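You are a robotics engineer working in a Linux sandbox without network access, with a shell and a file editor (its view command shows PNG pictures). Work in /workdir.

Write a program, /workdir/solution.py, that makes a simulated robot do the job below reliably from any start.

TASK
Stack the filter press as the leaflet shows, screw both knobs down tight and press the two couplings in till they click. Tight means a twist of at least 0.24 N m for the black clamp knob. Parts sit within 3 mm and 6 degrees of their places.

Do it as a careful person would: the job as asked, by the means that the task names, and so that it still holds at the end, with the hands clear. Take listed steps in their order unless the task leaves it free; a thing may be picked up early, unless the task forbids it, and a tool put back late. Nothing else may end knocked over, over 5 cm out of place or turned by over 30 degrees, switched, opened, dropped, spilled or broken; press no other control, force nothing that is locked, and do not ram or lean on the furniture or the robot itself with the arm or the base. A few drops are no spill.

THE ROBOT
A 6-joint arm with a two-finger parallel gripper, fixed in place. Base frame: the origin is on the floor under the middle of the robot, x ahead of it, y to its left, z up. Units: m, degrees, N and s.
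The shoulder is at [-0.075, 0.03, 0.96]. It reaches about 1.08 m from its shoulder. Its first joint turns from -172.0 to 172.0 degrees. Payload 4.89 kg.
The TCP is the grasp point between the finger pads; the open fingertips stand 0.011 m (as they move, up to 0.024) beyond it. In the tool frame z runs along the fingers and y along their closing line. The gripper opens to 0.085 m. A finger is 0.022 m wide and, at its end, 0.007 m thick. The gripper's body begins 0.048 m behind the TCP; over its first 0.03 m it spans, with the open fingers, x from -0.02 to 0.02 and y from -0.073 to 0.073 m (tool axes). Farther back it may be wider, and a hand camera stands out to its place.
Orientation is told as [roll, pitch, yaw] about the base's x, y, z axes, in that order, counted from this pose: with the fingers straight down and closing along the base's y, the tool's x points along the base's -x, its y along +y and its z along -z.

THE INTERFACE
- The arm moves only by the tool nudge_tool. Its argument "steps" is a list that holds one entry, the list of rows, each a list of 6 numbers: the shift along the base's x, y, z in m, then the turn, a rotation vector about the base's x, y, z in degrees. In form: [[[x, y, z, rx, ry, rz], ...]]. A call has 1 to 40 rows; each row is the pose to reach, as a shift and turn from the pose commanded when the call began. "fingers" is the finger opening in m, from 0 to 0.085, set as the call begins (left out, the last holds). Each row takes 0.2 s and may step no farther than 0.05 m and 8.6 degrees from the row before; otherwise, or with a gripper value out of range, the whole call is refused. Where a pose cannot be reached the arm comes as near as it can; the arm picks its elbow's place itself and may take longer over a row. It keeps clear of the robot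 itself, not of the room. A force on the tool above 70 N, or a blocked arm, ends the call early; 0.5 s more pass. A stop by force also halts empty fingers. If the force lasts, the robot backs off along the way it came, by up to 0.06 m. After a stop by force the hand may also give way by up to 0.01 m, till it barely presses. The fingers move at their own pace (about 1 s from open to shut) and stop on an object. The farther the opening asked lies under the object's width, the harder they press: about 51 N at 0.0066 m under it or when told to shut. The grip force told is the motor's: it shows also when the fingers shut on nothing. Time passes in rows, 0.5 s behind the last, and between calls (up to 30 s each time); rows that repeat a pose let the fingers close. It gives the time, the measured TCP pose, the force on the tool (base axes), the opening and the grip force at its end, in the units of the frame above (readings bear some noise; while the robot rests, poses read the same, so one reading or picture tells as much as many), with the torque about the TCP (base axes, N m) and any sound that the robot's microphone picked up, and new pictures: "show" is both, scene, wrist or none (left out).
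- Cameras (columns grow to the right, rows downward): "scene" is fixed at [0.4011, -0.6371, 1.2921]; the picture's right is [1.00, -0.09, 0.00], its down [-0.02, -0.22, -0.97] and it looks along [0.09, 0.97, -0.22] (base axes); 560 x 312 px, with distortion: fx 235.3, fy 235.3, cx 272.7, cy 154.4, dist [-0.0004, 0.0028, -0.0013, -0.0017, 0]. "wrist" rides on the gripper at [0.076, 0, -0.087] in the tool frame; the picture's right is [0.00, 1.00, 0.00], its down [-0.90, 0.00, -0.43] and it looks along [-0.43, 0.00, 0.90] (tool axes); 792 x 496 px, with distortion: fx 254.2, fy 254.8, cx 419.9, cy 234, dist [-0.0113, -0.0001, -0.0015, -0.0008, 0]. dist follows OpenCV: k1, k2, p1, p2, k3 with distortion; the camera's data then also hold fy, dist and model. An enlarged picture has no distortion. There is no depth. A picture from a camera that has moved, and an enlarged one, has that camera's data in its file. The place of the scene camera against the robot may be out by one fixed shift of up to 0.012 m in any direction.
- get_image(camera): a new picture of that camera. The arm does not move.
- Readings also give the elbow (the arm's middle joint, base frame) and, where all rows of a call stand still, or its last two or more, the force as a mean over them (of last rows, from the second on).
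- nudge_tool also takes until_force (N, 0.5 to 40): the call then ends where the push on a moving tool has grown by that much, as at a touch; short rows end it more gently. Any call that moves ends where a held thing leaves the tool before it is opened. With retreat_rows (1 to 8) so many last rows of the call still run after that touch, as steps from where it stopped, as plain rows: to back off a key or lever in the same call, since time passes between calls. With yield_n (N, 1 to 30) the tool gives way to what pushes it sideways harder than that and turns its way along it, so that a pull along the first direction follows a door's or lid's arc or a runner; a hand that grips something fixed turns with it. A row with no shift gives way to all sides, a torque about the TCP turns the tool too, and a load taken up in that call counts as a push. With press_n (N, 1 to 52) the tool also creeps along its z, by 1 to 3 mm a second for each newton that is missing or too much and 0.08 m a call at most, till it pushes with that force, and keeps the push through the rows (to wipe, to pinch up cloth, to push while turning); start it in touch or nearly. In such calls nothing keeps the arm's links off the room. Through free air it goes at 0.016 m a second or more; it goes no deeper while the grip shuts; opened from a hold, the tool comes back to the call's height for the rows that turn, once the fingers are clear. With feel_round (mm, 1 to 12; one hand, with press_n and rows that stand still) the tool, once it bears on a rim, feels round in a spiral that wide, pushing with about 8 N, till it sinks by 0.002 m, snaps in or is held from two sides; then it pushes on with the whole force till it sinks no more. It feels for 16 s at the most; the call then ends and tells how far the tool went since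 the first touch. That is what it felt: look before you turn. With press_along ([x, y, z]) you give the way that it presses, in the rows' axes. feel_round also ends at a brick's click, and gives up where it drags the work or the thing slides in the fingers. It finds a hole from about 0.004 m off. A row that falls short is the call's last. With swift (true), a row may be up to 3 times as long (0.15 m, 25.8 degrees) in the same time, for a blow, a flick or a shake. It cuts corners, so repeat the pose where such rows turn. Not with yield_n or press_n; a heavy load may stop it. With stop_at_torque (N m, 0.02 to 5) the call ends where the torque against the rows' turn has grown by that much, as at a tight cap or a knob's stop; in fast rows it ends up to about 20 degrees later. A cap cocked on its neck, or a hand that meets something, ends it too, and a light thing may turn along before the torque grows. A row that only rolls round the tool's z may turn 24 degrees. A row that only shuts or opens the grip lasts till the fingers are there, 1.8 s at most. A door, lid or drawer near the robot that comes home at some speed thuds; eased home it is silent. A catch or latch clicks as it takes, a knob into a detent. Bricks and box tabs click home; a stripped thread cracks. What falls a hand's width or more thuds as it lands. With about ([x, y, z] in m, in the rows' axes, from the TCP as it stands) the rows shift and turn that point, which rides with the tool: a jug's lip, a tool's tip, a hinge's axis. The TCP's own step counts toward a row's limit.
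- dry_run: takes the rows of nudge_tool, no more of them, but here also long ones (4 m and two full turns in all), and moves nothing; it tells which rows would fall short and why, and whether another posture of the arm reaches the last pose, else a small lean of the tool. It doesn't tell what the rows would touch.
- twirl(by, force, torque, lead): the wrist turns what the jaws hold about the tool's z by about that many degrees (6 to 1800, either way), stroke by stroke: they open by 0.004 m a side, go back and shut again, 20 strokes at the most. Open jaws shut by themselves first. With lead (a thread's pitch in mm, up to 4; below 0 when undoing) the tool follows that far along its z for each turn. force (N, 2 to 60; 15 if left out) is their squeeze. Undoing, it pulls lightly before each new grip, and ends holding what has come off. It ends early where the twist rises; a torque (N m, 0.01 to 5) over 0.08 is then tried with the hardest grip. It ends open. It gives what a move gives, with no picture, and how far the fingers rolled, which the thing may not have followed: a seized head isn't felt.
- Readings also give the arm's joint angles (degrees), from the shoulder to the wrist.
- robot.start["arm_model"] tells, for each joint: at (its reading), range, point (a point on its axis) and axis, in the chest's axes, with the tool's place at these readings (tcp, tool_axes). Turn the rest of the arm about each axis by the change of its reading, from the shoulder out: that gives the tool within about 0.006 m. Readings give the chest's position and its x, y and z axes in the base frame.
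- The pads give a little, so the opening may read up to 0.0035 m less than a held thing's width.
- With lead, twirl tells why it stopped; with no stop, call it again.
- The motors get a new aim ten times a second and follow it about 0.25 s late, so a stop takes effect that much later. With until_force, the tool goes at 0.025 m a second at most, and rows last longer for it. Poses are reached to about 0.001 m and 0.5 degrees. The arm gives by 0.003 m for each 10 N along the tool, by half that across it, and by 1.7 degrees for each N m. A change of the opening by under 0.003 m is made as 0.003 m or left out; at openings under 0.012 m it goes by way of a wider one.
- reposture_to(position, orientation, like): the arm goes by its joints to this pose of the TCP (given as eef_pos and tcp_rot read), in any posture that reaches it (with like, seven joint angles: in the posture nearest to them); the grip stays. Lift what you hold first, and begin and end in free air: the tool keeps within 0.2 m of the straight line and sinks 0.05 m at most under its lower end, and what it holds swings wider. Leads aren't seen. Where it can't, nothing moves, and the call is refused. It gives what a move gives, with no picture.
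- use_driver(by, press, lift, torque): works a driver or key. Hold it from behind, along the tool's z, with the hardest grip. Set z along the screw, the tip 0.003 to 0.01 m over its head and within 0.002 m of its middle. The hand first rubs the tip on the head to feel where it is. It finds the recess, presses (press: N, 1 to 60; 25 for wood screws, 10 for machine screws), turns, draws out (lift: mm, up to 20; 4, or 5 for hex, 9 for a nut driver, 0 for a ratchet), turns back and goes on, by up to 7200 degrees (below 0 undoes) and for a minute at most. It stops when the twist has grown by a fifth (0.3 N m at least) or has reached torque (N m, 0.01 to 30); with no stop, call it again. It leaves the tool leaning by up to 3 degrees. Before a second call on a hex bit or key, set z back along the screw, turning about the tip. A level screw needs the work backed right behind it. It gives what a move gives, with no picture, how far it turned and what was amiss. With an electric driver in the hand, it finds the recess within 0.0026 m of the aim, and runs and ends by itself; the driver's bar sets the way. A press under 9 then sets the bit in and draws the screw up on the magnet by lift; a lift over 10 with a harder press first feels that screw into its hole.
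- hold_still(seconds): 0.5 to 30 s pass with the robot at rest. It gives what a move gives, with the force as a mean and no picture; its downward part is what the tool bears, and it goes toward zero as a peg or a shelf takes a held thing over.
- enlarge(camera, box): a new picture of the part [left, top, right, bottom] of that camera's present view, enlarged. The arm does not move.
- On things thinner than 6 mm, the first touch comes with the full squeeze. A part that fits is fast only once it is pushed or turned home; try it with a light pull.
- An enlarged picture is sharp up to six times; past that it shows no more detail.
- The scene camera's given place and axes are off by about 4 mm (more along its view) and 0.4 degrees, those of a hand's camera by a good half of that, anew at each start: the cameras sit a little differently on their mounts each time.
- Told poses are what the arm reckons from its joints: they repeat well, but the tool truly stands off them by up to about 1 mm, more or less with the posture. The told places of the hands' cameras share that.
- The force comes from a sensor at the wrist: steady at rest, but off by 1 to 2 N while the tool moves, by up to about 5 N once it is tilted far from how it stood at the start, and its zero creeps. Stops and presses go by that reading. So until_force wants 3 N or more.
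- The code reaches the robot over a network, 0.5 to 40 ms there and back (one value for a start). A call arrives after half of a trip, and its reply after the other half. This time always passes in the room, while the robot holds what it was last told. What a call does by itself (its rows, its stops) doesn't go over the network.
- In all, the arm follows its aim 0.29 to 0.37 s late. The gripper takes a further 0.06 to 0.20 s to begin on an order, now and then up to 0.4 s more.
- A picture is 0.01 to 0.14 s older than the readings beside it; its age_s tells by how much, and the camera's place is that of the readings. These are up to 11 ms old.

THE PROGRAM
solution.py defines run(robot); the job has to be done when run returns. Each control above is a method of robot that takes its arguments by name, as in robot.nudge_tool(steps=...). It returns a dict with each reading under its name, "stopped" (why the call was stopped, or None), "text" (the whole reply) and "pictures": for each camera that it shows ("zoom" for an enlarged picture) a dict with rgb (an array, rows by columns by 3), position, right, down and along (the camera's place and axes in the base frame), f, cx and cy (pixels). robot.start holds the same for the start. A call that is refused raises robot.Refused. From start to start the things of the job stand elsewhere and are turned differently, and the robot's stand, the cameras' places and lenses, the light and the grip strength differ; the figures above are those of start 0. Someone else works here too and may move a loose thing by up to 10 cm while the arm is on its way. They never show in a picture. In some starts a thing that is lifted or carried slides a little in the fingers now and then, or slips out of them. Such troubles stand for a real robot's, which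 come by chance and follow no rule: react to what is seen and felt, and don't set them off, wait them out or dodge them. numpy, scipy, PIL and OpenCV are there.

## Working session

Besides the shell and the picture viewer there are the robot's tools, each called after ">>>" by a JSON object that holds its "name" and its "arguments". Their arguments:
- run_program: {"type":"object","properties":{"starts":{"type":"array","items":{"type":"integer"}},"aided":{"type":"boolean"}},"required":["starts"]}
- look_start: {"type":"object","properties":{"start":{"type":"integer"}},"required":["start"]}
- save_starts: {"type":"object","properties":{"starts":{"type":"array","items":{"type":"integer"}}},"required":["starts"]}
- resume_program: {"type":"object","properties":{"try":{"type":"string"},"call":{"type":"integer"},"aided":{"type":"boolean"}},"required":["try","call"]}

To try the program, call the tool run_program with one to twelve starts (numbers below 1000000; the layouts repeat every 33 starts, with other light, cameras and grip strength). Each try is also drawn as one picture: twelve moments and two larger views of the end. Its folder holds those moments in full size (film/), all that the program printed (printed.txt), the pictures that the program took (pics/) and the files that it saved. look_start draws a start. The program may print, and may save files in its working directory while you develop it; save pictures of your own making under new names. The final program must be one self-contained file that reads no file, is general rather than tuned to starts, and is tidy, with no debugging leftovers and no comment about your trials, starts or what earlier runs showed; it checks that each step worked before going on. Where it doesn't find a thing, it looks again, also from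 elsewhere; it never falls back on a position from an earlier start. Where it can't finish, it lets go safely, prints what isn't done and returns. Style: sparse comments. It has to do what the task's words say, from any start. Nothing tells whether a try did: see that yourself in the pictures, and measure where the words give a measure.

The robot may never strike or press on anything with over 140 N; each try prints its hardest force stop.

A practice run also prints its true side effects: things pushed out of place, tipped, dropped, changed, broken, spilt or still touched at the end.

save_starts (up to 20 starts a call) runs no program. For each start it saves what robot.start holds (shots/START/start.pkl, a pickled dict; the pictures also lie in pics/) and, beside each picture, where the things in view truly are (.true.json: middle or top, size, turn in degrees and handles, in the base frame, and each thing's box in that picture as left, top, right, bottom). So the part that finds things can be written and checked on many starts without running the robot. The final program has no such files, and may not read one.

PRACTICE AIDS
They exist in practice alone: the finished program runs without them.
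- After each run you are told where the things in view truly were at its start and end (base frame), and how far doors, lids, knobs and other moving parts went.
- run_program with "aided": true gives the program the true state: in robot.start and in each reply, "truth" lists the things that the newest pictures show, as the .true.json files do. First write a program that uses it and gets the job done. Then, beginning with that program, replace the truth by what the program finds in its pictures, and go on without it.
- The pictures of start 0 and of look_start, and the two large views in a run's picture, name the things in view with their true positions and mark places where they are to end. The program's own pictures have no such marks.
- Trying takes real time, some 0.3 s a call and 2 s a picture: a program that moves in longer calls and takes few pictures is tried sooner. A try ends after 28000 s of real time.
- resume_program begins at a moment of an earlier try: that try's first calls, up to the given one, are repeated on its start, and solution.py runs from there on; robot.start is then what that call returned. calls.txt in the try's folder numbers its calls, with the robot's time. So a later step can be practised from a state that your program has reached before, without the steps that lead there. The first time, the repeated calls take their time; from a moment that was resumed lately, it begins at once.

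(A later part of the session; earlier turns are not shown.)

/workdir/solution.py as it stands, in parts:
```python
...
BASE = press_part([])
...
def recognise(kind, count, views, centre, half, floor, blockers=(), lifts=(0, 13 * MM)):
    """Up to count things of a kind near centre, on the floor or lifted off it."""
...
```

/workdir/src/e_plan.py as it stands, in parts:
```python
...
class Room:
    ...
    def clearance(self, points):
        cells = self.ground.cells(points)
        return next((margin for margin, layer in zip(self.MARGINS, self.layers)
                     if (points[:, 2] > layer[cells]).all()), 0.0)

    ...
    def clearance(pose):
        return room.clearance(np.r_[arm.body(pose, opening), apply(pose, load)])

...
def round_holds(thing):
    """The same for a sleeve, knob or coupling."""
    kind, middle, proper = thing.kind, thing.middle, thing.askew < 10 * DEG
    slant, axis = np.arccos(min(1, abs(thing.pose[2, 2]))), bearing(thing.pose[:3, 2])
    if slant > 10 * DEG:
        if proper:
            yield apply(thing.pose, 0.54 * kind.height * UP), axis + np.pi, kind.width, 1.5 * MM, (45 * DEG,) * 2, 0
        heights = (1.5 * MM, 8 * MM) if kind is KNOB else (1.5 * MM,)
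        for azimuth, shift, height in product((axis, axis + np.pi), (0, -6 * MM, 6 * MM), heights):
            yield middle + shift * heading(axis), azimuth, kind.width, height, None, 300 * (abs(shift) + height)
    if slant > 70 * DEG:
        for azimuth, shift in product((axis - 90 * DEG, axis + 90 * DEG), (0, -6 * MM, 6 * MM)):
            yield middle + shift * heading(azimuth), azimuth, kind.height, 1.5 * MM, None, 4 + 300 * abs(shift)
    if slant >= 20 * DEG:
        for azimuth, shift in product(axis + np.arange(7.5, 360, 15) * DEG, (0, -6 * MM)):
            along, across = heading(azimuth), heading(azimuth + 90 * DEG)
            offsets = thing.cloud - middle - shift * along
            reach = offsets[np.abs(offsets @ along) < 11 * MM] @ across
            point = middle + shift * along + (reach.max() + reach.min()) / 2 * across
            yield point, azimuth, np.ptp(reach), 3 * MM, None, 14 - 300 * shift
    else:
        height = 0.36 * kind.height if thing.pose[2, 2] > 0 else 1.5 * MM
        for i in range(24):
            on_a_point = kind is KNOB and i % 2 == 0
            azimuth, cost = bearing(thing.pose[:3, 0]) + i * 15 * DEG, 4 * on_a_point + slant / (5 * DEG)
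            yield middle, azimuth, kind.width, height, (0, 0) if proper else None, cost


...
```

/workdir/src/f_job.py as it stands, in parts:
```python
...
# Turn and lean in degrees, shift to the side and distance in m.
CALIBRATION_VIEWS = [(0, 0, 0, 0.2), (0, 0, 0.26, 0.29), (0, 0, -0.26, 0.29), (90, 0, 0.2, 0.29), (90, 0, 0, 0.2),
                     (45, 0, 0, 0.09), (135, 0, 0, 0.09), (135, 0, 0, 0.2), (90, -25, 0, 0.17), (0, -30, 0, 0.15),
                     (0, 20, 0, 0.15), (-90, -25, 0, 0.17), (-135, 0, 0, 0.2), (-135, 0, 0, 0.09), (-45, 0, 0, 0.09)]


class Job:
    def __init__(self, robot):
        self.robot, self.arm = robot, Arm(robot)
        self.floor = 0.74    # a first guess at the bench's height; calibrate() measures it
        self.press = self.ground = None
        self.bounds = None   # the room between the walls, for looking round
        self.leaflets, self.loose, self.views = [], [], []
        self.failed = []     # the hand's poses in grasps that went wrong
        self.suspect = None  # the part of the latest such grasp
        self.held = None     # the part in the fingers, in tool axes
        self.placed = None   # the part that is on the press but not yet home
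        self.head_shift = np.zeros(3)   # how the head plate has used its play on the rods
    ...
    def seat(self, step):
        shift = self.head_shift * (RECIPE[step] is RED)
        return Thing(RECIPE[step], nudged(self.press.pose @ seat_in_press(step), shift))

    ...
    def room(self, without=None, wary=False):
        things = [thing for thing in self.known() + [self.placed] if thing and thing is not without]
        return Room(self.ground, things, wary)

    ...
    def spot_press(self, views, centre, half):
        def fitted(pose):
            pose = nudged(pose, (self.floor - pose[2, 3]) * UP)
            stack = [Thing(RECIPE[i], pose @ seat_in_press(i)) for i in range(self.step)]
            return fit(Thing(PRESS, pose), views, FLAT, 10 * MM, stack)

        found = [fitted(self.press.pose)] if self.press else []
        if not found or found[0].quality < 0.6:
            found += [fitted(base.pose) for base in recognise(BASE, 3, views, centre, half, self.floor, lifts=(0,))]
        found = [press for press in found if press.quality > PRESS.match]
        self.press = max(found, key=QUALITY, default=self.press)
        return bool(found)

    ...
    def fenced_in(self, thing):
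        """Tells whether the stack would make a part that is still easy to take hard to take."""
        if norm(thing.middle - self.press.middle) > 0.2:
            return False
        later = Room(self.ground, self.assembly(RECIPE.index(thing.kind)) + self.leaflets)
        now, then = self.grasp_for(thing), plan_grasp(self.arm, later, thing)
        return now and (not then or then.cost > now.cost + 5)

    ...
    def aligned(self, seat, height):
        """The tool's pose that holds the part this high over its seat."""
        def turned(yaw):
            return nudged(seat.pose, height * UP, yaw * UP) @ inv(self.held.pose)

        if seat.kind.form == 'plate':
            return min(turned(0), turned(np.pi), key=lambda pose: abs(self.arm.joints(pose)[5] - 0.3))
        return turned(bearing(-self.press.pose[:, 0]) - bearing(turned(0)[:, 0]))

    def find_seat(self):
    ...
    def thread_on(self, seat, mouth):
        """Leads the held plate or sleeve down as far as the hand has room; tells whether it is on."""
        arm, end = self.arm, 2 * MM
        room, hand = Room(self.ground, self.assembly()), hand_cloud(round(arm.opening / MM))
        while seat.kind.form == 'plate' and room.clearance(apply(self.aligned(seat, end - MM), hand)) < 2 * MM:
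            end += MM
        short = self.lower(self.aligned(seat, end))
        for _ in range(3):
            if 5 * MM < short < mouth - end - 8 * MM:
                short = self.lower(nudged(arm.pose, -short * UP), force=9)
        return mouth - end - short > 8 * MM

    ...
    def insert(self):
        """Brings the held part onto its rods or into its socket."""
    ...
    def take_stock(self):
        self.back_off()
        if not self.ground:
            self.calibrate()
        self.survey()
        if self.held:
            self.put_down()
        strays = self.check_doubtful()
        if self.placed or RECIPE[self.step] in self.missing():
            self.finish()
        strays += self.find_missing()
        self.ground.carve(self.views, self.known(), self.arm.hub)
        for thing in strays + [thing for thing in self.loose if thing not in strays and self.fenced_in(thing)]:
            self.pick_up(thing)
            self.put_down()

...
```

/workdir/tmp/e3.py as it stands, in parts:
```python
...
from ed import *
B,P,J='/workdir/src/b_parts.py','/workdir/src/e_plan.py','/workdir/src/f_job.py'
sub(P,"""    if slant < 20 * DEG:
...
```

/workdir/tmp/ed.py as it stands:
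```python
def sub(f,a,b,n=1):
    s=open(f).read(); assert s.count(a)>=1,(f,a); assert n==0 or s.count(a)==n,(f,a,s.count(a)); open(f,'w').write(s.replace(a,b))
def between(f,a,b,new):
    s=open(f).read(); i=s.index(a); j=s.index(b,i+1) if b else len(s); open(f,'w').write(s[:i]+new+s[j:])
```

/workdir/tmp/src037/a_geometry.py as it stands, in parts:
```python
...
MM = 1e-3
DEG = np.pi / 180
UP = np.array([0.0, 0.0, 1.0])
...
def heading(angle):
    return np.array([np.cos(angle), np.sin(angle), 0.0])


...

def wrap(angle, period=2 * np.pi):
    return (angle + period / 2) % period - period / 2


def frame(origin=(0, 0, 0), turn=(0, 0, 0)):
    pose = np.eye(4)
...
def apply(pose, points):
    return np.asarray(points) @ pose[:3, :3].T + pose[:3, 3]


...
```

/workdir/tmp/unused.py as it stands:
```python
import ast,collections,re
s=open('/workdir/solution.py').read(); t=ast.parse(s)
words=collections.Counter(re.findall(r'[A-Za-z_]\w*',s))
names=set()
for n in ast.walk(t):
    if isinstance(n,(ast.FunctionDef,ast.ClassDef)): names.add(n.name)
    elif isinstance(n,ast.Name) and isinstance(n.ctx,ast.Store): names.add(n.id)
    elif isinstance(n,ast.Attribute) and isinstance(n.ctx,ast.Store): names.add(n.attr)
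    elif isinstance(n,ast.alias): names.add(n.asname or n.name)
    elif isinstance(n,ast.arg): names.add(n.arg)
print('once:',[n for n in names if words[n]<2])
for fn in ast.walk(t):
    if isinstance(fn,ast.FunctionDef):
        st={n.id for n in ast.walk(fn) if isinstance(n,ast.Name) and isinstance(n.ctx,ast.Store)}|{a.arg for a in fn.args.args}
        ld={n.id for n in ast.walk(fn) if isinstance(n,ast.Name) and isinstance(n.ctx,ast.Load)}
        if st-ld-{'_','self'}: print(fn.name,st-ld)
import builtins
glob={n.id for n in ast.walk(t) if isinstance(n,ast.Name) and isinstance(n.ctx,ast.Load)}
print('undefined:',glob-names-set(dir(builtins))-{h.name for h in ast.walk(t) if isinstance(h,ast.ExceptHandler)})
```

```bash
cd /workdir && python3 - <<'EOF'
import sys; sys.path.insert(0,'tmp')
from ed import *
a='src/a_geometry.py'; e='src/e_plan.py'; f='src/f_job.py'
sub(a,'''def wrap(angle, period=2 * np.pi):
    return (angle + period / 2) % period - period / 2


''','')
sub(e,"""            yield apply(thing.pose, 0.54 * kind.height * UP), axis + np.pi, kind.width, 1.5 * MM, (45 * DEG,) * 2, 0
""","""            waist = apply(thing.pose, 0.54 * kind.height * UP)
            yield waist, axis + np.pi, kind.width, 1.5 * MM, (45 * DEG, 45 * DEG), 0
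""")
sub(e,"""            yield middle + shift * heading(axis), azimuth, kind.width, height, None, 300 * (abs(shift) + height)
""","""            point = middle + shift * heading(axis)
            yield point, azimuth, kind.width, height, None, 300 * (abs(shift) + height)
""")
sub(e,"""            yield middle + shift * heading(azimuth), azimuth, kind.height, 1.5 * MM, None, 4 + 300 * abs(shift)
""","""            point = middle + shift * heading(azimuth)
            yield point, azimuth, kind.height, 1.5 * MM, None, 4 + 300 * abs(shift)
""")
between(f,"CALIBRATION_VIEWS = [","\n\n\nclass Job","""CALIBRATION_VIEWS = [
    (0, 0, 0, 0.2), (0, 0, 0.26, 0.29), (0, 0, -0.26, 0.29), (90, 0, 0.2, 0.29), (90, 0, 0, 0.2),
    (45, 0, 0, 0.09), (135, 0, 0, 0.09), (135, 0, 0, 0.2), (90, -25, 0, 0.17), (0, -30, 0, 0.15),
    (0, 20, 0, 0.15), (-90, -25, 0, 0.17), (-135, 0, 0, 0.2), (-135, 0, 0, 0.09), (-45, 0, 0, 0.09)]""")
sub(f,"""            found += [fitted(base.pose) for base in recognise(BASE, 3, views, centre, half, self.floor, lifts=(0,))]
""","""            bases = recognise(BASE, 3, views, centre, half, self.floor, lifts=(0,))
            found += [fitted(base.pose) for base in bases]
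""")
sub(f,"""        while seat.kind.form == 'plate' and room.clearance(apply(self.aligned(seat, end - MM), hand)) < 2 * MM:
            end += MM
""","""        if seat.kind.form == 'plate':
            while room.clearance(apply(self.aligned(seat, end - MM), hand)) < 2 * MM:
                end += MM
""")
sub(f,"""        for thing in strays + [thing for thing in self.loose if thing not in strays and self.fenced_in(thing)]:
""","""        fenced = [thing for thing in self.loose if thing not in strays and self.fenced_in(thing)]
        for thing in strays + fenced:
""")
EOF
./build.sh; python3 tmp/unused.py; awk 'length>110' solution.py; grep -n "wrap(" tmp/dbg.py tmp/inj.py | head; cp -r src tmp/src038; wc solution.py; python3 -c "import solution"
```

```text
once: ['run']
undefined: set()
 1635  9899 79634 solution.py
```

>>> {"name": "run_program", "arguments": {"starts": [33,35,36,38,40,41,44,45,48,49,50,52]}}

```text
start 33: the program ran to its end; ended at 1322 s after 674 calls; force stops 2, the hardest at 72 N; side effects: none; picture: runs/038_start33/film.png
truly, at the start (base frame, m): blue drain plate middle [0.47, 0.554, 0.745], turned -39.0 degrees; white filter pad middle [0.699, 0.31, 0.756], turned -41.0 degrees; yellow spacer frame middle [0.314, 0.448, 0.745], turned 160.0 degrees; blue drain plate middle [0.526, 0.622, 0.745], turned -46.0 degrees; black filter pad middle [0.758, 0.377, 0.756], turned -41.0 degrees; yellow spacer frame middle [0.449, 0.786, 0.745], turned -42.0 degrees; blue drain plate middle [0.597, 0.679, 0.745], turned -35.0 degrees; brown filter pad middle [0.639, 0.242, 0.756], turned -41.0 degrees; yellow spacer frame middle [0.592, 0.864, 0.745], turned 7.0 degrees; steel head plate middle [0.724, 0.119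, 0.747], turned 100.0 degrees; white sleeve middle [0.913, 0.324, 0.751], turned -161.0 degrees; white sleeve middle [0.81, 0.186, 0.751], turned -57.0 degrees; black clamp knob middle [0.753, 0.542, 0.75], turned 40.0 degrees; black clamp knob middle [0.835, 0.412, 0.75], turned 64.0 degrees; red inlet coupling middle [0.519, 0.323, 0.748], turned 117.0 degrees; green outlet coupling middle [0.326, 0.648, 0.748], turned -50.0 degrees
truly, at the end (base frame, m): blue drain plate middle [0.659, 0.504, 0.829], turned -45.0 degrees; yellow spacer frame middle [0.66, 0.505, 0.795], turned 135.0 degrees; blue drain plate middle [0.659, 0.504, 0.805], turned -45.0 degrees; yellow spacer frame middle [0.66, 0.504, 0.819], turned 135.0 degrees; blue drain plate middle [0.659, 0.504, 0.781], turned 135.0 degrees; brown filter pad middle [0.66, 0.504, 0.836], turned -45.0 degrees; yellow spacer frame middle [0.66, 0.505, 0.843], turned -45.0 degrees; steel head plate middle [0.66, 0.504, 0.855], turned 135.0 degrees; white sleeve middle [0.691, 0.472, 0.873], turned -128.0 degrees; white sleeve middle [0.628, 0.536, 0.872], turned -25.0 degrees; black clamp knob middle [0.691, 0.472, 0.894], turned -137.0 degrees; black clamp knob middle [0.628, 0.536, 0.894], turned 20.0 degrees; red inlet coupling middle [0.66, 0.503, 0.873], turned -149.0 degrees; green outlet coupling middle [0.617, 0.462, 0.783], turned -150.0 degrees; filter press base middle [0.651, 0.495, 0.817], turned -45.0 degrees; leaflet middle [0.855, 0.654, 0.873], turned -45.0 degrees
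Trouble: stopped in row 18: the held thing left the tool; the commanded pose is now the measured one
The filter press is assembled.

start 35: the program ran to its end; ended at 1195 s after 588 calls; force stops 0; side effects: none; picture: runs/038_start35/film.png
truly, at the start (base frame, m): blue drain plate middle [0.491, -0.125, 0.745], turned 109.0 degrees; white filter pad middle [0.699, -0.336, 0.756], turned -94.0 degrees; yellow spacer frame middle [0.455, 0.151, 0.745], turned -6.0 degrees; blue drain plate middle [0.479, 0.006, 0.745], turned 176.0 degrees; black filter pad middle [0.789, -0.343, 0.756], turned -94.0 degrees; yellow spacer frame middle [0.667, 0.165, 0.745], turned -95.0 degrees; blue drain plate middle [0.793, 0.009, 0.745], turned -118.0 degrees; brown filter pad middle [0.609, -0.33, 0.756], turned -94.0 degrees; yellow spacer frame middle [0.854, 0.149, 0.745], turned 176.0 degrees; steel head plate middle [0.602, -0.491, 0.747], turned 99.0 degrees; white sleeve middle [0.529, -0.262, 0.751], turned 174.0 degrees; white sleeve middle [0.668, -0.475, 0.751], turned -35.0 degrees; black clamp knob middle [0.839, -0.208, 0.75], turned -168.0 degrees; black clamp knob middle [0.721, -0.48, 0.75], turned 21.0 degrees; red inlet coupling middle [0.486, -0.22, 0.748], turned -73.0 degrees; green outlet coupling middle [0.698, 0.054, 0.748], turned 32.0 degrees
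truly, at the end (base frame, m): blue drain plate middle [0.723, -0.16, 0.805], turned 90.0 degrees; white filter pad middle [0.723, -0.16, 0.788], turned -90.0 degrees; yellow spacer frame middle [0.723, -0.161, 0.819], turned -90.0 degrees; blue drain plate middle [0.723, -0.16, 0.781], turned 90.0 degrees; yellow spacer frame middle [0.723, -0.161, 0.843], turned 90.0 degrees; blue drain plate middle [0.723, -0.16, 0.829], turned 90.0 degrees; yellow spacer frame middle [0.723, -0.16, 0.795], turned 90.0 degrees; steel head plate middle [0.723, -0.16, 0.855], turned 90.0 degrees; white sleeve middle [0.723, -0.115, 0.872], turned -142.0 degrees; white sleeve middle [0.724, -0.205, 0.873], turned -16.0 degrees; black clamp knob middle [0.723, -0.205, 0.894], turned 113.0 degrees; black clamp knob middle [0.723, -0.115, 0.894], turned 16.0 degrees; red inlet coupling middle [0.723, -0.16, 0.873], turned 166.0 degrees; green outlet coupling middle [0.663, -0.16, 0.783], turned 165.0 degrees; filter press base middle [0.71, -0.16, 0.817], turned -90.0 degrees; coupling block middle [0.598, -0.16, 0.749], turned -90.0 degrees
The filter press is assembled.

start 36: the program ran to its end; ended at 1293 s after 625 calls; force stops 0; side effects: none; picture: runs/038_start36/film.png
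truly, at the start (base frame, m): blue drain plate middle [0.361, 0.61, 0.745], turned -169.0 degrees; white filter pad middle [0.732, 0.457, 0.756], turned -59.0 degrees; yellow spacer frame middle [0.28, 0.764, 0.745], turned -169.0 degrees; blue drain plate middle [0.459, 0.72, 0.745], turned 16.0 degrees; black filter pad middle [0.809, 0.504, 0.756], turned -59.0 degrees; yellow spacer frame middle [0.371, 0.844, 0.745], turned -39.0 degrees; blue drain plate middle [0.557, 0.78, 0.745], turned -46.0 degrees; brown filter pad middle [0.655, 0.411, 0.756], turned -59.0 degrees; yellow spacer frame middle [0.527, 0.904, 0.745], turned -140.0 degrees; steel head plate middle [0.446, 0.444, 0.747], turned -97.0 degrees; white sleeve middle [0.634, 0.188, 0.751], turned 33.0 degrees; white sleeve middle [0.742, 0.317, 0.751], turned -6.0 degrees; black clamp knob middle [0.878, 0.393, 0.75], turned -148.0 degrees; black clamp knob middle [0.902, 0.337, 0.75], turned -50.0 degrees; red inlet coupling middle [0.681, 0.691, 0.748], turned -72.0 degrees; green outlet coupling middle [0.542, 0.367, 0.748], turned 103.0 degrees
truly, at the end (base frame, m): blue drain plate middle [0.624, 0.61, 0.805], turned 135.0 degrees; white filter pad middle [0.624, 0.61, 0.788], turned -46.0 degrees; yellow spacer frame middle [0.624, 0.611, 0.795], turned 135.0 degrees; black filter pad middle [0.624, 0.611, 0.812], turned -45.0 degrees; yellow spacer frame middle [0.624, 0.611, 0.819], turned 135.0 degrees; blue drain plate middle [0.624, 0.61, 0.829], turned 135.0 degrees; brown filter pad middle [0.624, 0.61, 0.836], turned -44.0 degrees; yellow spacer frame middle [0.625, 0.611, 0.843], turned 135.0 degrees; steel head plate middle [0.624, 0.611, 0.855], turned 135.0 degrees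; white sleeve middle [0.656, 0.578, 0.873], turned 67.0 degrees; white sleeve middle [0.593, 0.642, 0.872], turned 22.0 degrees; black clamp knob middle [0.593, 0.642, 0.894], turned 114.0 degrees; black clamp knob middle [0.656, 0.578, 0.894], turned -13.0 degrees; red inlet coupling middle [0.624, 0.611, 0.873], turned -150.0 degrees; green outlet coupling middle [0.582, 0.568, 0.783], turned -151.0 degrees; filter press base middle [0.616, 0.601, 0.817], turned -45.0 degrees
Trouble: the yellow frame is not where it was
The filter press is assembled.

start 38: the program ran to its end; ended at 1411 s after 698 calls; force stops 0; side effects: none; picture: runs/038_start38/film.png
truly, at the start (base frame, m): blue drain plate middle [0.52, 0.657, 0.745], turned -144.0 degrees; white filter pad middle [0.805, 0.402, 0.756], turned -45.0 degrees; yellow spacer frame middle [0.297, 0.651, 0.745], turned 89.0 degrees; blue drain plate middle [0.489, 0.416, 0.745], turned -72.0 degrees; black filter pad middle [0.868, 0.465, 0.756], turned -45.0 degrees; yellow spacer frame middle [0.412, 0.748, 0.745], turned -82.0 degrees; blue drain plate middle [0.462, 0.899, 0.745], turned 93.0 degrees; brown filter pad middle [0.741, 0.338, 0.756], turned -45.0 degrees; yellow spacer frame middle [0.387, 0.545, 0.745], turned 54.0 degrees; steel head plate middle [0.73, 0.171, 0.747], turned -100.0 degrees; white sleeve middle [0.729, 0.632, 0.751], turned -33.0 degrees; black clamp knob middle [0.888, 0.333, 0.75], turned 115.0 degrees; black clamp knob middle [0.835, 0.278, 0.75], turned 74.0 degrees; red inlet coupling middle [0.606, 0.623, 0.748], turned -46.0 degrees; green outlet coupling middle [0.646, 0.371, 0.748], turned 157.0 degrees
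truly, at the end (base frame, m): blue drain plate middle [0.695, 0.54, 0.781], turned 136.0 degrees; white filter pad middle [0.695, 0.539, 0.788], turned -45.0 degrees; yellow spacer frame middle [0.695, 0.54, 0.819], turned -45.0 degrees; blue drain plate middle [0.695, 0.539, 0.805], turned 135.0 degrees; yellow spacer frame middle [0.695, 0.539, 0.843], turned 135.0 degrees; blue drain plate middle [0.695, 0.539, 0.829], turned -45.0 degrees; yellow spacer frame middle [0.695, 0.539, 0.795], turned -45.0 degrees; steel head plate middle [0.695, 0.539, 0.855], turned 135.0 degrees; white sleeve middle [0.727, 0.507, 0.873], turned 110.0 degrees; white sleeve middle [0.664, 0.571, 0.872], turned 101.0 degrees; black clamp knob middle [0.663, 0.571, 0.894], turned 89.0 degrees; black clamp knob middle [0.727, 0.508, 0.894], turned 68.0 degrees; red inlet coupling middle [0.695, 0.539, 0.873], turned 179.0 degrees; green outlet coupling middle [0.653, 0.497, 0.783], turned -150.0 degrees; filter press base middle [0.686, 0.531, 0.817], turned -45.0 degrees; coupling block middle [0.607, 0.451, 0.749], turned -45.0 degrees
Trouble: the sleeve is not where it was
Trouble: no sleeve is in sight and within reach
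Trouble: no sleeve is in sight and within reach
Trouble: no sleeve is in sight and within reach
The filter press is assembled.

start 40: the program ran to its end; ended at 1313 s after 636 calls; force stops 0; side effects: none; picture: runs/038_start40/film.png
truly, at the start (base frame, m): blue drain plate middle [0.512, 0.053, 0.745], turned 18.0 degrees; white filter pad middle [0.689, -0.293, 0.756], turned -88.0 degrees; yellow spacer frame middle [0.583, 0.32, 0.745], turned -108.0 degrees; blue drain plate middle [0.687, 0.064, 0.745], turned 110.0 degrees; black filter pad middle [0.779, -0.29, 0.756], turned -88.0 degrees; yellow spacer frame middle [0.699, 0.235, 0.745], turned -89.0 degrees; blue drain plate middle [0.819, 0.027, 0.745], turned -87.0 degrees; brown filter pad middle [0.599, -0.296, 0.756], turned -88.0 degrees; yellow spacer frame middle [0.896, 0.168, 0.745], turned -43.0 degrees; steel head plate middle [0.886, -0.441, 0.747], turned 52.0 degrees; white sleeve middle [0.477, -0.174, 0.751], turned 91.0 degrees; white sleeve middle [0.557, -0.422, 0.751], turned -118.0 degrees; black clamp knob middle [0.402, -0.309, 0.75], turned -6.0 degrees; black clamp knob middle [0.661, -0.425, 0.75], turned 153.0 degrees; red inlet coupling middle [0.51, -0.018, 0.748], turned -92.0 degrees; green outlet coupling middle [0.523, -0.111, 0.748], turned -119.0 degrees
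truly, at the end (base frame, m): blue drain plate middle [0.723, -0.11, 0.805], turned -90.0 degrees; white filter pad middle [0.723, -0.11, 0.788], turned -90.0 degrees; yellow spacer frame middle [0.723, -0.11, 0.795], turned 90.0 degrees; blue drain plate middle [0.723, -0.11, 0.781], turned 90.0 degrees; black filter pad middle [0.723, -0.111, 0.812], turned -90.0 degrees; yellow spacer frame middle [0.723, -0.11, 0.819], turned 90.0 degrees; blue drain plate middle [0.723, -0.11, 0.829], turned -90.0 degrees; brown filter pad middle [0.723, -0.11, 0.836], turned -90.0 degrees; yellow spacer frame middle [0.723, -0.111, 0.843], turned 90.0 degrees; steel head plate middle [0.723, -0.11, 0.855], turned 90.0 degrees; white sleeve middle [0.723, -0.155, 0.873], turned 128.0 degrees; white sleeve middle [0.723, -0.065, 0.873], turned -72.0 degrees; black clamp knob middle [0.723, -0.155, 0.894], turned 11.0 degrees; black clamp knob middle [0.723, -0.065, 0.894], turned 141.0 degrees; red inlet coupling middle [0.723, -0.11, 0.873], turned 165.0 degrees; green outlet coupling middle [0.663, -0.11, 0.783], turned 165.0 degrees
Trouble: stopped in row 6: the held thing left the tool; the commanded pose is now the measured one
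The filter press is assembled.

start 41: the program ran to its end; ended at 1336 s after 673 calls; force stops 1, the hardest at 70 N; side effects: none; picture: runs/038_start41/film.png
truly, at the start (base frame, m): blue drain plate middle [0.422, 0.383, 0.745], turned -180.0 degrees; white filter pad middle [0.788, 0.328, 0.756], turned -42.0 degrees; yellow spacer frame middle [0.337, 0.498, 0.745], turned 162.0 degrees; blue drain plate middle [0.526, 0.526, 0.745], turned -49.0 degrees; black filter pad middle [0.849, 0.394, 0.756], turned -42.0 degrees; yellow spacer frame middle [0.397, 0.608, 0.745], turned -57.0 degrees; blue drain plate middle [0.568, 0.605, 0.745], turned 138.0 degrees; brown filter pad middle [0.727, 0.262, 0.756], turned -42.0 degrees; yellow spacer frame middle [0.613, 0.757, 0.745], turned 138.0 degrees; steel head plate middle [0.691, 0.134, 0.747], turned 108.0 degrees; white sleeve middle [0.842, 0.157, 0.751], turned -120.0 degrees; white sleeve middle [0.918, 0.26, 0.751], turned 81.0 degrees; black clamp knob middle [0.861, 0.22, 0.75], turned -27.0 degrees; black clamp knob middle [0.954, 0.212, 0.75], turned 3.0 degrees; red inlet coupling middle [0.545, 0.307, 0.748], turned 124.0 degrees; green outlet coupling middle [0.63, 0.258, 0.748], turned 13.0 degrees
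truly, at the end (base frame, m): blue drain plate middle [0.695, 0.469, 0.781], turned 135.0 degrees; yellow spacer frame middle [0.695, 0.469, 0.795], turned 135.0 degrees; blue drain plate middle [0.695, 0.468, 0.829], turned -45.0 degrees; black filter pad middle [0.695, 0.469, 0.812], turned -45.0 degrees; yellow spacer frame middle [0.695, 0.469, 0.819], turned 135.0 degrees; blue drain plate middle [0.695, 0.468, 0.805], turned 135.0 degrees; brown filter pad middle [0.695, 0.469, 0.836], turned -45.0 degrees; yellow spacer frame middle [0.696, 0.469, 0.843], turned -45.0 degrees; steel head plate middle [0.695, 0.469, 0.855], turned 135.0 degrees; white sleeve middle [0.663, 0.501, 0.872], turned -68.0 degrees; white sleeve middle [0.727, 0.436, 0.873], turned 142.0 degrees; black clamp knob middle [0.663, 0.501, 0.894], turned -67.0 degrees; black clamp knob middle [0.727, 0.437, 0.894], turned -24.0 degrees; red inlet coupling middle [0.695, 0.469, 0.873], turned -149.0 degrees; green outlet coupling middle [0.653, 0.426, 0.783], turned -150.0 degrees; filter press base middle [0.686, 0.46, 0.817], turned -45.0 degrees
Trouble: the blue plate is not where it was
The filter press is assembled.

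start 44: the program ran to its end; ended at 1340 s after 659 calls; force stops 0; side effects: none; picture: runs/038_start44/film.png
truly, at the start (base frame, m): blue drain plate middle [0.461, 0.32, 0.745], turned -180.0 degrees; white filter pad middle [0.714, 0.356, 0.756], turned -47.0 degrees; yellow spacer frame middle [0.318, 0.492, 0.745], turned 132.0 degrees; blue drain plate middle [0.409, 0.626, 0.745], turned 34.0 degrees; black filter pad middle [0.78, 0.417, 0.756], turned -47.0 degrees; yellow spacer frame middle [0.206, 0.77, 0.745], turned 122.0 degrees; blue drain plate middle [0.536, 0.676, 0.745], turned -44.0 degrees; brown filter pad middle [0.648, 0.294, 0.756], turned -47.0 degrees; yellow spacer frame middle [0.388, 0.832, 0.745], turned -146.0 degrees; steel head plate middle [0.831, 0.277, 0.747], turned -3.0 degrees; white sleeve middle [0.66, 0.576, 0.751], turned 107.0 degrees; white sleeve middle [0.934, 0.443, 0.751], turned 13.0 degrees; black clamp knob middle [0.507, 0.161, 0.75], turned -19.0 degrees; black clamp knob middle [1.044, 0.409, 0.75], turned 156.0 degrees; red inlet coupling middle [0.356, 0.55, 0.748], turned 31.0 degrees; green outlet coupling middle [0.413, 0.452, 0.748], turned -35.0 degrees
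truly, at the end (base frame, m): blue drain plate middle [0.589, 0.505, 0.805], turned 135.0 degrees; yellow spacer frame middle [0.59, 0.504, 0.819], turned -45.0 degrees; blue drain plate middle [0.589, 0.505, 0.781], turned -45.0 degrees; black filter pad middle [0.589, 0.504, 0.812], turned -44.0 degrees; yellow spacer frame middle [0.589, 0.504, 0.795], turned -45.0 degrees; blue drain plate middle [0.59, 0.504, 0.829], turned -45.0 degrees; brown filter pad middle [0.59, 0.505, 0.836], turned -45.0 degrees; yellow spacer frame middle [0.589, 0.504, 0.843], turned 135.0 degrees; steel head plate middle [0.59, 0.505, 0.855], turned -45.0 degrees; white sleeve middle [0.557, 0.536, 0.872], turned 58.0 degrees; white sleeve middle [0.621, 0.473, 0.873], turned 53.0 degrees; black clamp knob middle [0.557, 0.536, 0.894], turned -47.0 degrees; black clamp knob middle [0.621, 0.472, 0.894], turned 177.0 degrees; red inlet coupling middle [0.589, 0.505, 0.873], turned -150.0 degrees; green outlet coupling middle [0.547, 0.462, 0.783], turned -150.0 degrees; filter press base middle [0.58, 0.495, 0.817], turned -45.0 degrees
Trouble: the yellow frame is not where it was
Trouble: stopped in row 6: the held thing left the tool; the commanded pose is now the measured one
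The filter press is assembled.

start 45: the program ran to its end; ended at 1282 s after 629 calls; force stops 0; side effects: none; picture: runs/038_start45/film.png
truly, at the start (base frame, m): blue drain plate middle [0.329, 0.402, 0.745], turned 10.0 degrees; white filter pad middle [0.637, 0.393, 0.756], turned -50.0 degrees; yellow spacer frame middle [0.128, 0.515, 0.745], turned -105.0 degrees; blue drain plate middle [0.302, 0.541, 0.745], turned -147.0 degrees; black filter pad middle [0.706, 0.451, 0.756], turned -50.0 degrees; yellow spacer frame middle [0.282, 0.691, 0.745], turned -19.0 degrees; blue drain plate middle [0.463, 0.727, 0.745], turned -55.0 degrees; brown filter pad middle [0.568, 0.335, 0.756], turned -50.0 degrees; yellow spacer frame middle [0.329, 0.856, 0.745], turned 23.0 degrees; steel head plate middle [0.517, 0.205, 0.747], turned -25.0 degrees; white sleeve middle [0.916, 0.34, 0.751], turned 21.0 degrees; white sleeve middle [0.635, 0.178, 0.751], turned 52.0 degrees; black clamp knob middle [0.869, 0.468, 0.75], turned 65.0 degrees; black clamp knob middle [0.779, 0.307, 0.75], turned 98.0 degrees; red inlet coupling middle [0.582, 0.652, 0.748], turned -64.0 degrees; green outlet coupling middle [0.711, 0.34, 0.748], turned 172.0 degrees
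truly, at the end (base frame, m): blue drain plate middle [0.553, 0.539, 0.805], turned -45.0 degrees; white filter pad middle [0.554, 0.54, 0.788], turned -45.0 degrees; yellow spacer frame middle [0.554, 0.54, 0.795], turned 135.0 degrees; blue drain plate middle [0.553, 0.539, 0.781], turned 135.0 degrees; yellow spacer frame middle [0.554, 0.539, 0.843], turned 135.0 degrees; blue drain plate middle [0.553, 0.539, 0.829], turned 135.0 degrees; yellow spacer frame middle [0.554, 0.539, 0.819], turned -45.0 degrees; steel head plate middle [0.554, 0.54, 0.855], turned -45.0 degrees; white sleeve middle [0.586, 0.508, 0.873], turned 19.0 degrees; white sleeve middle [0.522, 0.571, 0.873], turned 93.0 degrees; black clamp knob middle [0.586, 0.508, 0.894], turned 44.0 degrees; black clamp knob middle [0.522, 0.571, 0.894], turned 68.0 degrees; red inlet coupling middle [0.553, 0.54, 0.873], turned -150.0 degrees; green outlet coupling middle [0.511, 0.497, 0.783], turned -150.0 degrees; filter press base middle [0.545, 0.531, 0.817], turned -45.0 degrees; leaflet middle [0.739, 0.7, 0.873], turned -42.0 degrees
Trouble: stopped in row 8: the held thing left the tool; the commanded pose is now the measured one
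The filter press is assembled.

start 48: the program ran to its end; ended at 1312 s after 614 calls; force stops 0; side effects: none; picture: runs/038_start48/film.png
truly, at the start (base frame, m): blue drain plate middle [0.347, 0.388, 0.745], turned -26.0 degrees; white filter pad middle [0.68, 0.287, 0.756], turned -43.0 degrees; yellow spacer frame middle [0.218, 0.44, 0.745], turned -123.0 degrees; blue drain plate middle [0.385, 0.521, 0.745], turned -32.0 degrees; black filter pad middle [0.741, 0.353, 0.756], turned -43.0 degrees; yellow spacer frame middle [0.277, 0.675, 0.745], turned 129.0 degrees; blue drain plate middle [0.489, 0.594, 0.745], turned -29.0 degrees; brown filter pad middle [0.618, 0.221, 0.756], turned -43.0 degrees; yellow spacer frame middle [0.376, 0.819, 0.745], turned 8.0 degrees; steel head plate middle [0.689, 0.107, 0.747], turned -167.0 degrees; white sleeve middle [0.893, 0.258, 0.751], turned 123.0 degrees; white sleeve middle [0.861, 0.175, 0.751], turned -114.0 degrees; black clamp knob middle [0.464, 0.256, 0.75], turned 80.0 degrees; black clamp knob middle [0.69, 0.473, 0.75], turned -90.0 degrees; red inlet coupling middle [0.558, 0.281, 0.748], turned 138.0 degrees; green outlet coupling middle [0.453, 0.337, 0.748], turned -153.0 degrees
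truly, at the end (base frame, m): blue drain plate middle [0.589, 0.433, 0.781], turned -45.0 degrees; yellow spacer frame middle [0.589, 0.433, 0.795], turned 135.0 degrees; blue drain plate middle [0.589, 0.434, 0.829], turned -45.0 degrees; black filter pad middle [0.589, 0.433, 0.812], turned -44.0 degrees; yellow spacer frame middle [0.589, 0.433, 0.843], turned -44.0 degrees; blue drain plate middle [0.589, 0.433, 0.805], turned -45.0 degrees; brown filter pad middle [0.589, 0.433, 0.836], turned -45.0 degrees; yellow spacer frame middle [0.589, 0.433, 0.819], turned -45.0 degrees; steel head plate middle [0.589, 0.434, 0.855], turned 135.0 degrees; white sleeve middle [0.557, 0.465, 0.873], turned 156.0 degrees; white sleeve middle [0.62, 0.402, 0.872], turned -52.0 degrees; black clamp knob middle [0.557, 0.465, 0.894], turned 73.0 degrees; black clamp knob middle [0.621, 0.402, 0.894], turned 171.0 degrees; red inlet coupling middle [0.589, 0.434, 0.873], turned -167.0 degrees; green outlet coupling middle [0.547, 0.391, 0.783], turned -150.0 degrees; filter press base middle [0.58, 0.425, 0.817], turned -45.0 degrees
Trouble: the fingers missed the blue plate
The filter press is assembled.

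start 49: the program ran to its end; ended at 1314 s after 636 calls; force stops 0; side effects: none; picture: runs/038_start49/film.png
truly, at the start (base frame, m): blue drain plate middle [0.458, 0.479, 0.745], turned -42.0 degrees; white filter pad middle [0.796, 0.281, 0.756], turned -48.0 degrees; yellow spacer frame middle [0.356, 0.582, 0.745], turned -42.0 degrees; blue drain plate middle [0.578, 0.587, 0.745], turned -70.0 degrees; black filter pad middle [0.863, 0.341, 0.756], turned -48.0 degrees; yellow spacer frame middle [0.418, 0.647, 0.745], turned -44.0 degrees; blue drain plate middle [0.487, 0.71, 0.745], turned 148.0 degrees; brown filter pad middle [0.729, 0.222, 0.756], turned -48.0 degrees; yellow spacer frame middle [0.378, 0.297, 0.745], turned -153.0 degrees; steel head plate middle [0.789, 0.061, 0.747], turned 68.0 degrees; white sleeve middle [1.051, 0.276, 0.751], turned 89.0 degrees; black clamp knob middle [0.855, 0.17, 0.75], turned -132.0 degrees; black clamp knob middle [0.945, 0.26, 0.75], turned 88.0 degrees; red inlet coupling middle [0.496, 0.549, 0.748], turned 48.0 degrees; green outlet coupling middle [0.635, 0.224, 0.748], turned 80.0 degrees; coupling block middle [0.571, 0.345, 0.749], turned -45.0 degrees
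truly, at the end (base frame, m): blue drain plate middle [0.659, 0.434, 0.805], turned -45.0 degrees; white filter pad middle [0.66, 0.434, 0.788], turned -45.0 degrees; yellow spacer frame middle [0.66, 0.434, 0.843], turned 135.0 degrees; blue drain plate middle [0.659, 0.434, 0.781], turned 135.0 degrees; black filter pad middle [0.659, 0.434, 0.812], turned -45.0 degrees; yellow spacer frame middle [0.66, 0.433, 0.819], turned 135.0 degrees; blue drain plate middle [0.659, 0.434, 0.829], turned 134.0 degrees; brown filter pad middle [0.66, 0.434, 0.836], turned -45.0 degrees; yellow spacer frame middle [0.659, 0.434, 0.795], turned 135.0 degrees; steel head plate middle [0.66, 0.434, 0.855], turned -45.0 degrees; white sleeve middle [0.628, 0.466, 0.873], turned 126.0 degrees; white sleeve middle [0.692, 0.402, 0.873], turned 97.0 degrees; black clamp knob middle [0.628, 0.465, 0.894], turned -127.0 degrees; black clamp knob middle [0.692, 0.402, 0.894], turned 107.0 degrees; red inlet coupling middle [0.66, 0.434, 0.873], turned -150.0 degrees; green outlet coupling middle [0.617, 0.391, 0.783], turned -150.0 degrees
Trouble: the fingers missed the head plate
The filter press is assembled.

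start 50: the program ran to its end; ended at 1462 s after 708 calls; force stops 0; side effects: none; picture: runs/038_start50/film.png
truly, at the start (base frame, m): blue drain plate middle [0.825, -0.356, 0.745], turned -67.0 degrees; white filter pad middle [0.365, -0.568, 0.756], turned -127.0 degrees; yellow spacer frame middle [0.736, -0.237, 0.745], turned 76.0 degrees; blue drain plate middle [0.696, -0.363, 0.745], turned 137.0 degrees; black filter pad middle [0.437, -0.622, 0.756], turned -127.0 degrees; yellow spacer frame middle [0.46, -0.127, 0.745], turned -135.0 degrees; blue drain plate middle [0.549, -0.245, 0.745], turned -149.0 degrees; brown filter pad middle [0.293, -0.514, 0.756], turned -127.0 degrees; yellow spacer frame middle [0.99, -0.359, 0.745], turned -25.0 degrees; steel head plate middle [0.303, -0.703, 0.747], turned -116.0 degrees; white sleeve middle [0.418, -0.747, 0.751], turned 51.0 degrees; white sleeve middle [0.202, -0.547, 0.751], turned 66.0 degrees; black clamp knob middle [0.38, -0.809, 0.75], turned 131.0 degrees; black clamp knob middle [0.459, -0.791, 0.75], turned 69.0 degrees; red inlet coupling middle [0.61, -0.558, 0.748], turned -150.0 degrees; green outlet coupling middle [0.274, -0.397, 0.748], turned 158.0 degrees
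truly, at the end (base frame, m): blue drain plate middle [0.54, -0.483, 0.829], turned 45.0 degrees; white filter pad middle [0.539, -0.483, 0.788], turned -135.0 degrees; yellow spacer frame middle [0.54, -0.483, 0.795], turned 45.0 degrees; blue drain plate middle [0.54, -0.483, 0.781], turned 45.0 degrees; black filter pad middle [0.539, -0.483, 0.812], turned -135.0 degrees; yellow spacer frame middle [0.54, -0.483, 0.819], turned 45.0 degrees; blue drain plate middle [0.54, -0.483, 0.805], turned -135.0 degrees; brown filter pad middle [0.54, -0.483, 0.836], turned -136.0 degrees; yellow spacer frame middle [0.54, -0.483, 0.843], turned -135.0 degrees; steel head plate middle [0.54, -0.483, 0.855], turned -135.0 degrees; white sleeve middle [0.571, -0.451, 0.872], turned 79.0 degrees; white sleeve middle [0.508, -0.515, 0.873], turned 123.0 degrees; black clamp knob middle [0.571, -0.451, 0.894], turned 73.0 degrees; black clamp knob middle [0.508, -0.515, 0.894], turned 108.0 degrees; red inlet coupling middle [0.54, -0.483, 0.873], turned 30.0 degrees; green outlet coupling middle [0.497, -0.44, 0.783], turned 119.0 degrees
Trouble: stopped in row 6: the held thing left the tool; the commanded pose is now the measured one
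Trouble: stopped in row 5: the held thing left the tool; the commanded pose is now the measured one
Trouble: stopped in row 5: the held thing left the tool; the commanded pose is now the measured one
Trouble: stopped in row 28: the held thing left the tool; the commanded pose is now the measured one
The filter press is assembled.

start 52: the program ran to its end; ended at 1523 s after 759 calls; force stops 0; side effects: none; picture: runs/038_start52/film.png
truly, at the start (base frame, m): blue drain plate middle [0.821, 0.081, 0.745], turned -173.0 degrees; white filter pad middle [0.866, -0.287, 0.756], turned -85.0 degrees; yellow spacer frame middle [0.619, -0.039, 0.745], turned 106.0 degrees; blue drain plate middle [0.662, 0.252, 0.745], turned 82.0 degrees; black filter pad middle [0.955, -0.279, 0.756], turned -85.0 degrees; yellow spacer frame middle [0.791, 0.261, 0.745], turned -151.0 degrees; blue drain plate middle [0.931, 0.054, 0.745], turned -83.0 degrees; brown filter pad middle [0.776, -0.295, 0.756], turned -85.0 degrees; yellow spacer frame middle [0.986, 0.187, 0.745], turned -19.0 degrees; steel head plate middle [0.629, -0.447, 0.747], turned 163.0 degrees; white sleeve middle [1.02, -0.422, 0.751], turned 103.0 degrees; white sleeve middle [0.849, -0.432, 0.751], turned -105.0 degrees; black clamp knob middle [0.793, -0.425, 0.75], turned 168.0 degrees; black clamp knob middle [0.92, -0.448, 0.75], turned 6.0 degrees; red inlet coupling middle [0.77, -0.19, 0.748], turned -127.0 degrees; green outlet coupling middle [0.68, -0.368, 0.748], turned 80.0 degrees
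truly, at the end (base frame, m): blue drain plate middle [0.872, -0.11, 0.781], turned 90.0 degrees; yellow spacer frame middle [0.873, -0.111, 0.819], turned 90.0 degrees; blue drain plate middle [0.872, -0.11, 0.805], turned -90.0 degrees; black filter pad middle [0.873, -0.11, 0.812], turned 90.0 degrees; yellow spacer frame middle [0.873, -0.11, 0.795], turned 90.0 degrees; blue drain plate middle [0.873, -0.11, 0.829], turned -90.0 degrees; brown filter pad middle [0.873, -0.111, 0.836], turned -90.0 degrees; yellow spacer frame middle [0.873, -0.11, 0.843], turned -90.0 degrees; steel head plate middle [0.873, -0.11, 0.855], turned 90.0 degrees; white sleeve middle [0.873, -0.156, 0.873], turned 69.0 degrees; white sleeve middle [0.873, -0.066, 0.873], turned -70.0 degrees; black clamp knob middle [0.873, -0.065, 0.894], turned 144.0 degrees; black clamp knob middle [0.873, -0.155, 0.894], turned -37.0 degrees; red inlet coupling middle [0.873, -0.11, 0.873], turned 165.0 degrees; green outlet coupling middle [0.813, -0.11, 0.783], turned 164.0 degrees; filter press base middle [0.86, -0.11, 0.817], turned -90.0 degrees
Trouble: stopped in row 13: the held thing left the tool; the commanded pose is now the measured one
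Trouble: stopped in row 7: the held thing left the tool; the commanded pose is now the measured one
The filter press is assembled.
```

View /workdir/runs/038_start38/film.png

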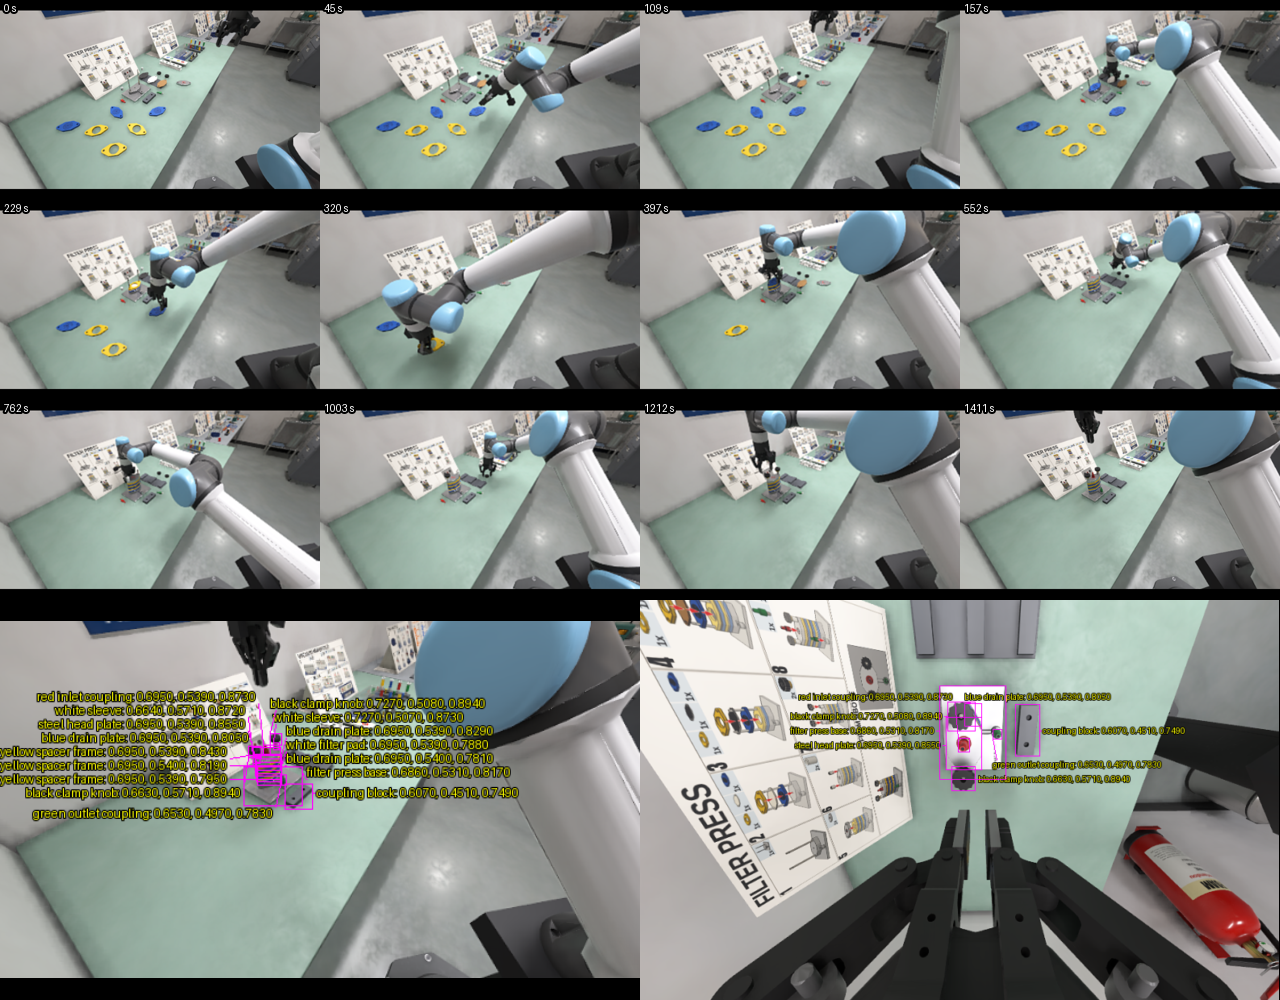

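```bash
cd /workdir; cp solution.py tmp/solution038.py; ls runs/038_start38 runs/038_start38/film; head -c 1500 runs/038_start38/calls.txt; grep -c . runs/038_start38/calls.txt; grep twirl runs/038_start38/calls.txt
```

```text
runs/038_start38:
calls.txt
film
film.png
pics
printed.txt
solution.py

runs/038_start38/film:
00_0s.png
01_45s.png
02_109s.png
03_157s.png
04_229s.png
05_320s.png
06_397s.png
07_552s.png
08_762s.png
09_1003s.png
10_1212s.png
11_1411s.png
1 1.6 s nudge_tool
2 3.0 s nudge_tool
3 4.0 s nudge_tool
4 6.4 s nudge_tool
5 6.4 s get_image
6 10.2 s nudge_tool
7 10.2 s get_image
8 15.0 s nudge_tool
9 15.0 s get_image
10 15.0 s enlarge
11 18.9 s nudge_tool
12 18.9 s get_image
13 18.9 s enlarge
14 23.4 s nudge_tool
15 23.4 s get_image
16 23.5 s enlarge
17 28.1 s nudge_tool
18 28.2 s get_image
19 28.2 s enlarge
20 31.7 s nudge_tool
21 31.7 s get_image
22 31.8 s enlarge
23 35.4 s nudge_tool
24 35.5 s get_image
25 35.5 s enlarge
26 37.6 s nudge_tool
27 37.6 s get_image
28 37.7 s enlarge
29 40.8 s nudge_tool
30 40.8 s get_image
31 40.8 s enlarge
32 45.0 s nudge_tool
33 45.0 s get_image
34 45.0 s enlarge
35 48.8 s nudge_tool
36 48.8 s get_image
37 48.9 s enlarge
38 53.5 s nudge_tool
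39 53.5 s get_image
40 53.5 s enlarge
41 56.7 s nudge_tool
42 56.8 s get_image
43 56.8 s enlarge
44 59.0 s nudge_tool
45 59.0 s get_image
46 59.1 s enlarge
47 62.9 s nudge_tool
48 62.9 s get_image
49 63.0 s enlarge
50 68.6 s nudge_tool
51 68.6 s get_image
52 71.2 s nudge_tool
53 71.3 s get_image
54 74.1 s nudge_tool
55 74.1 s get_image
56 77.0 s nudge_tool
57 77.0 s get_image
58 80.2 s nudge_tool
59 80.2 s get_image
60 83.3 s nudge_tool
61 83.3 s get_image
62 109.0 s nudge_tool
63 115.7 s nudge_tool
64 115.7 s get_image
65 115.7 s enlarge
66 116.8 s nudge_tool
67 117.8 s nudge_tool
68 119.7 s nudge_tool
69 121.5 s nudge_tool
70 123.5 s nudge_tool
71 123.5 s get_image
72 123.6 s enlarge
73 127.3 s nudge_tool
74 131.0 s nudge_tool
75 131.0 s get_imag698
512 885.4 s twirl
513 951.0 s twirl
514 987.4 s twirl
541 1085.6 s twirl
542 1150.9 s twirl
543 1187.0 s twirl
554 1210.3 s twirl
```

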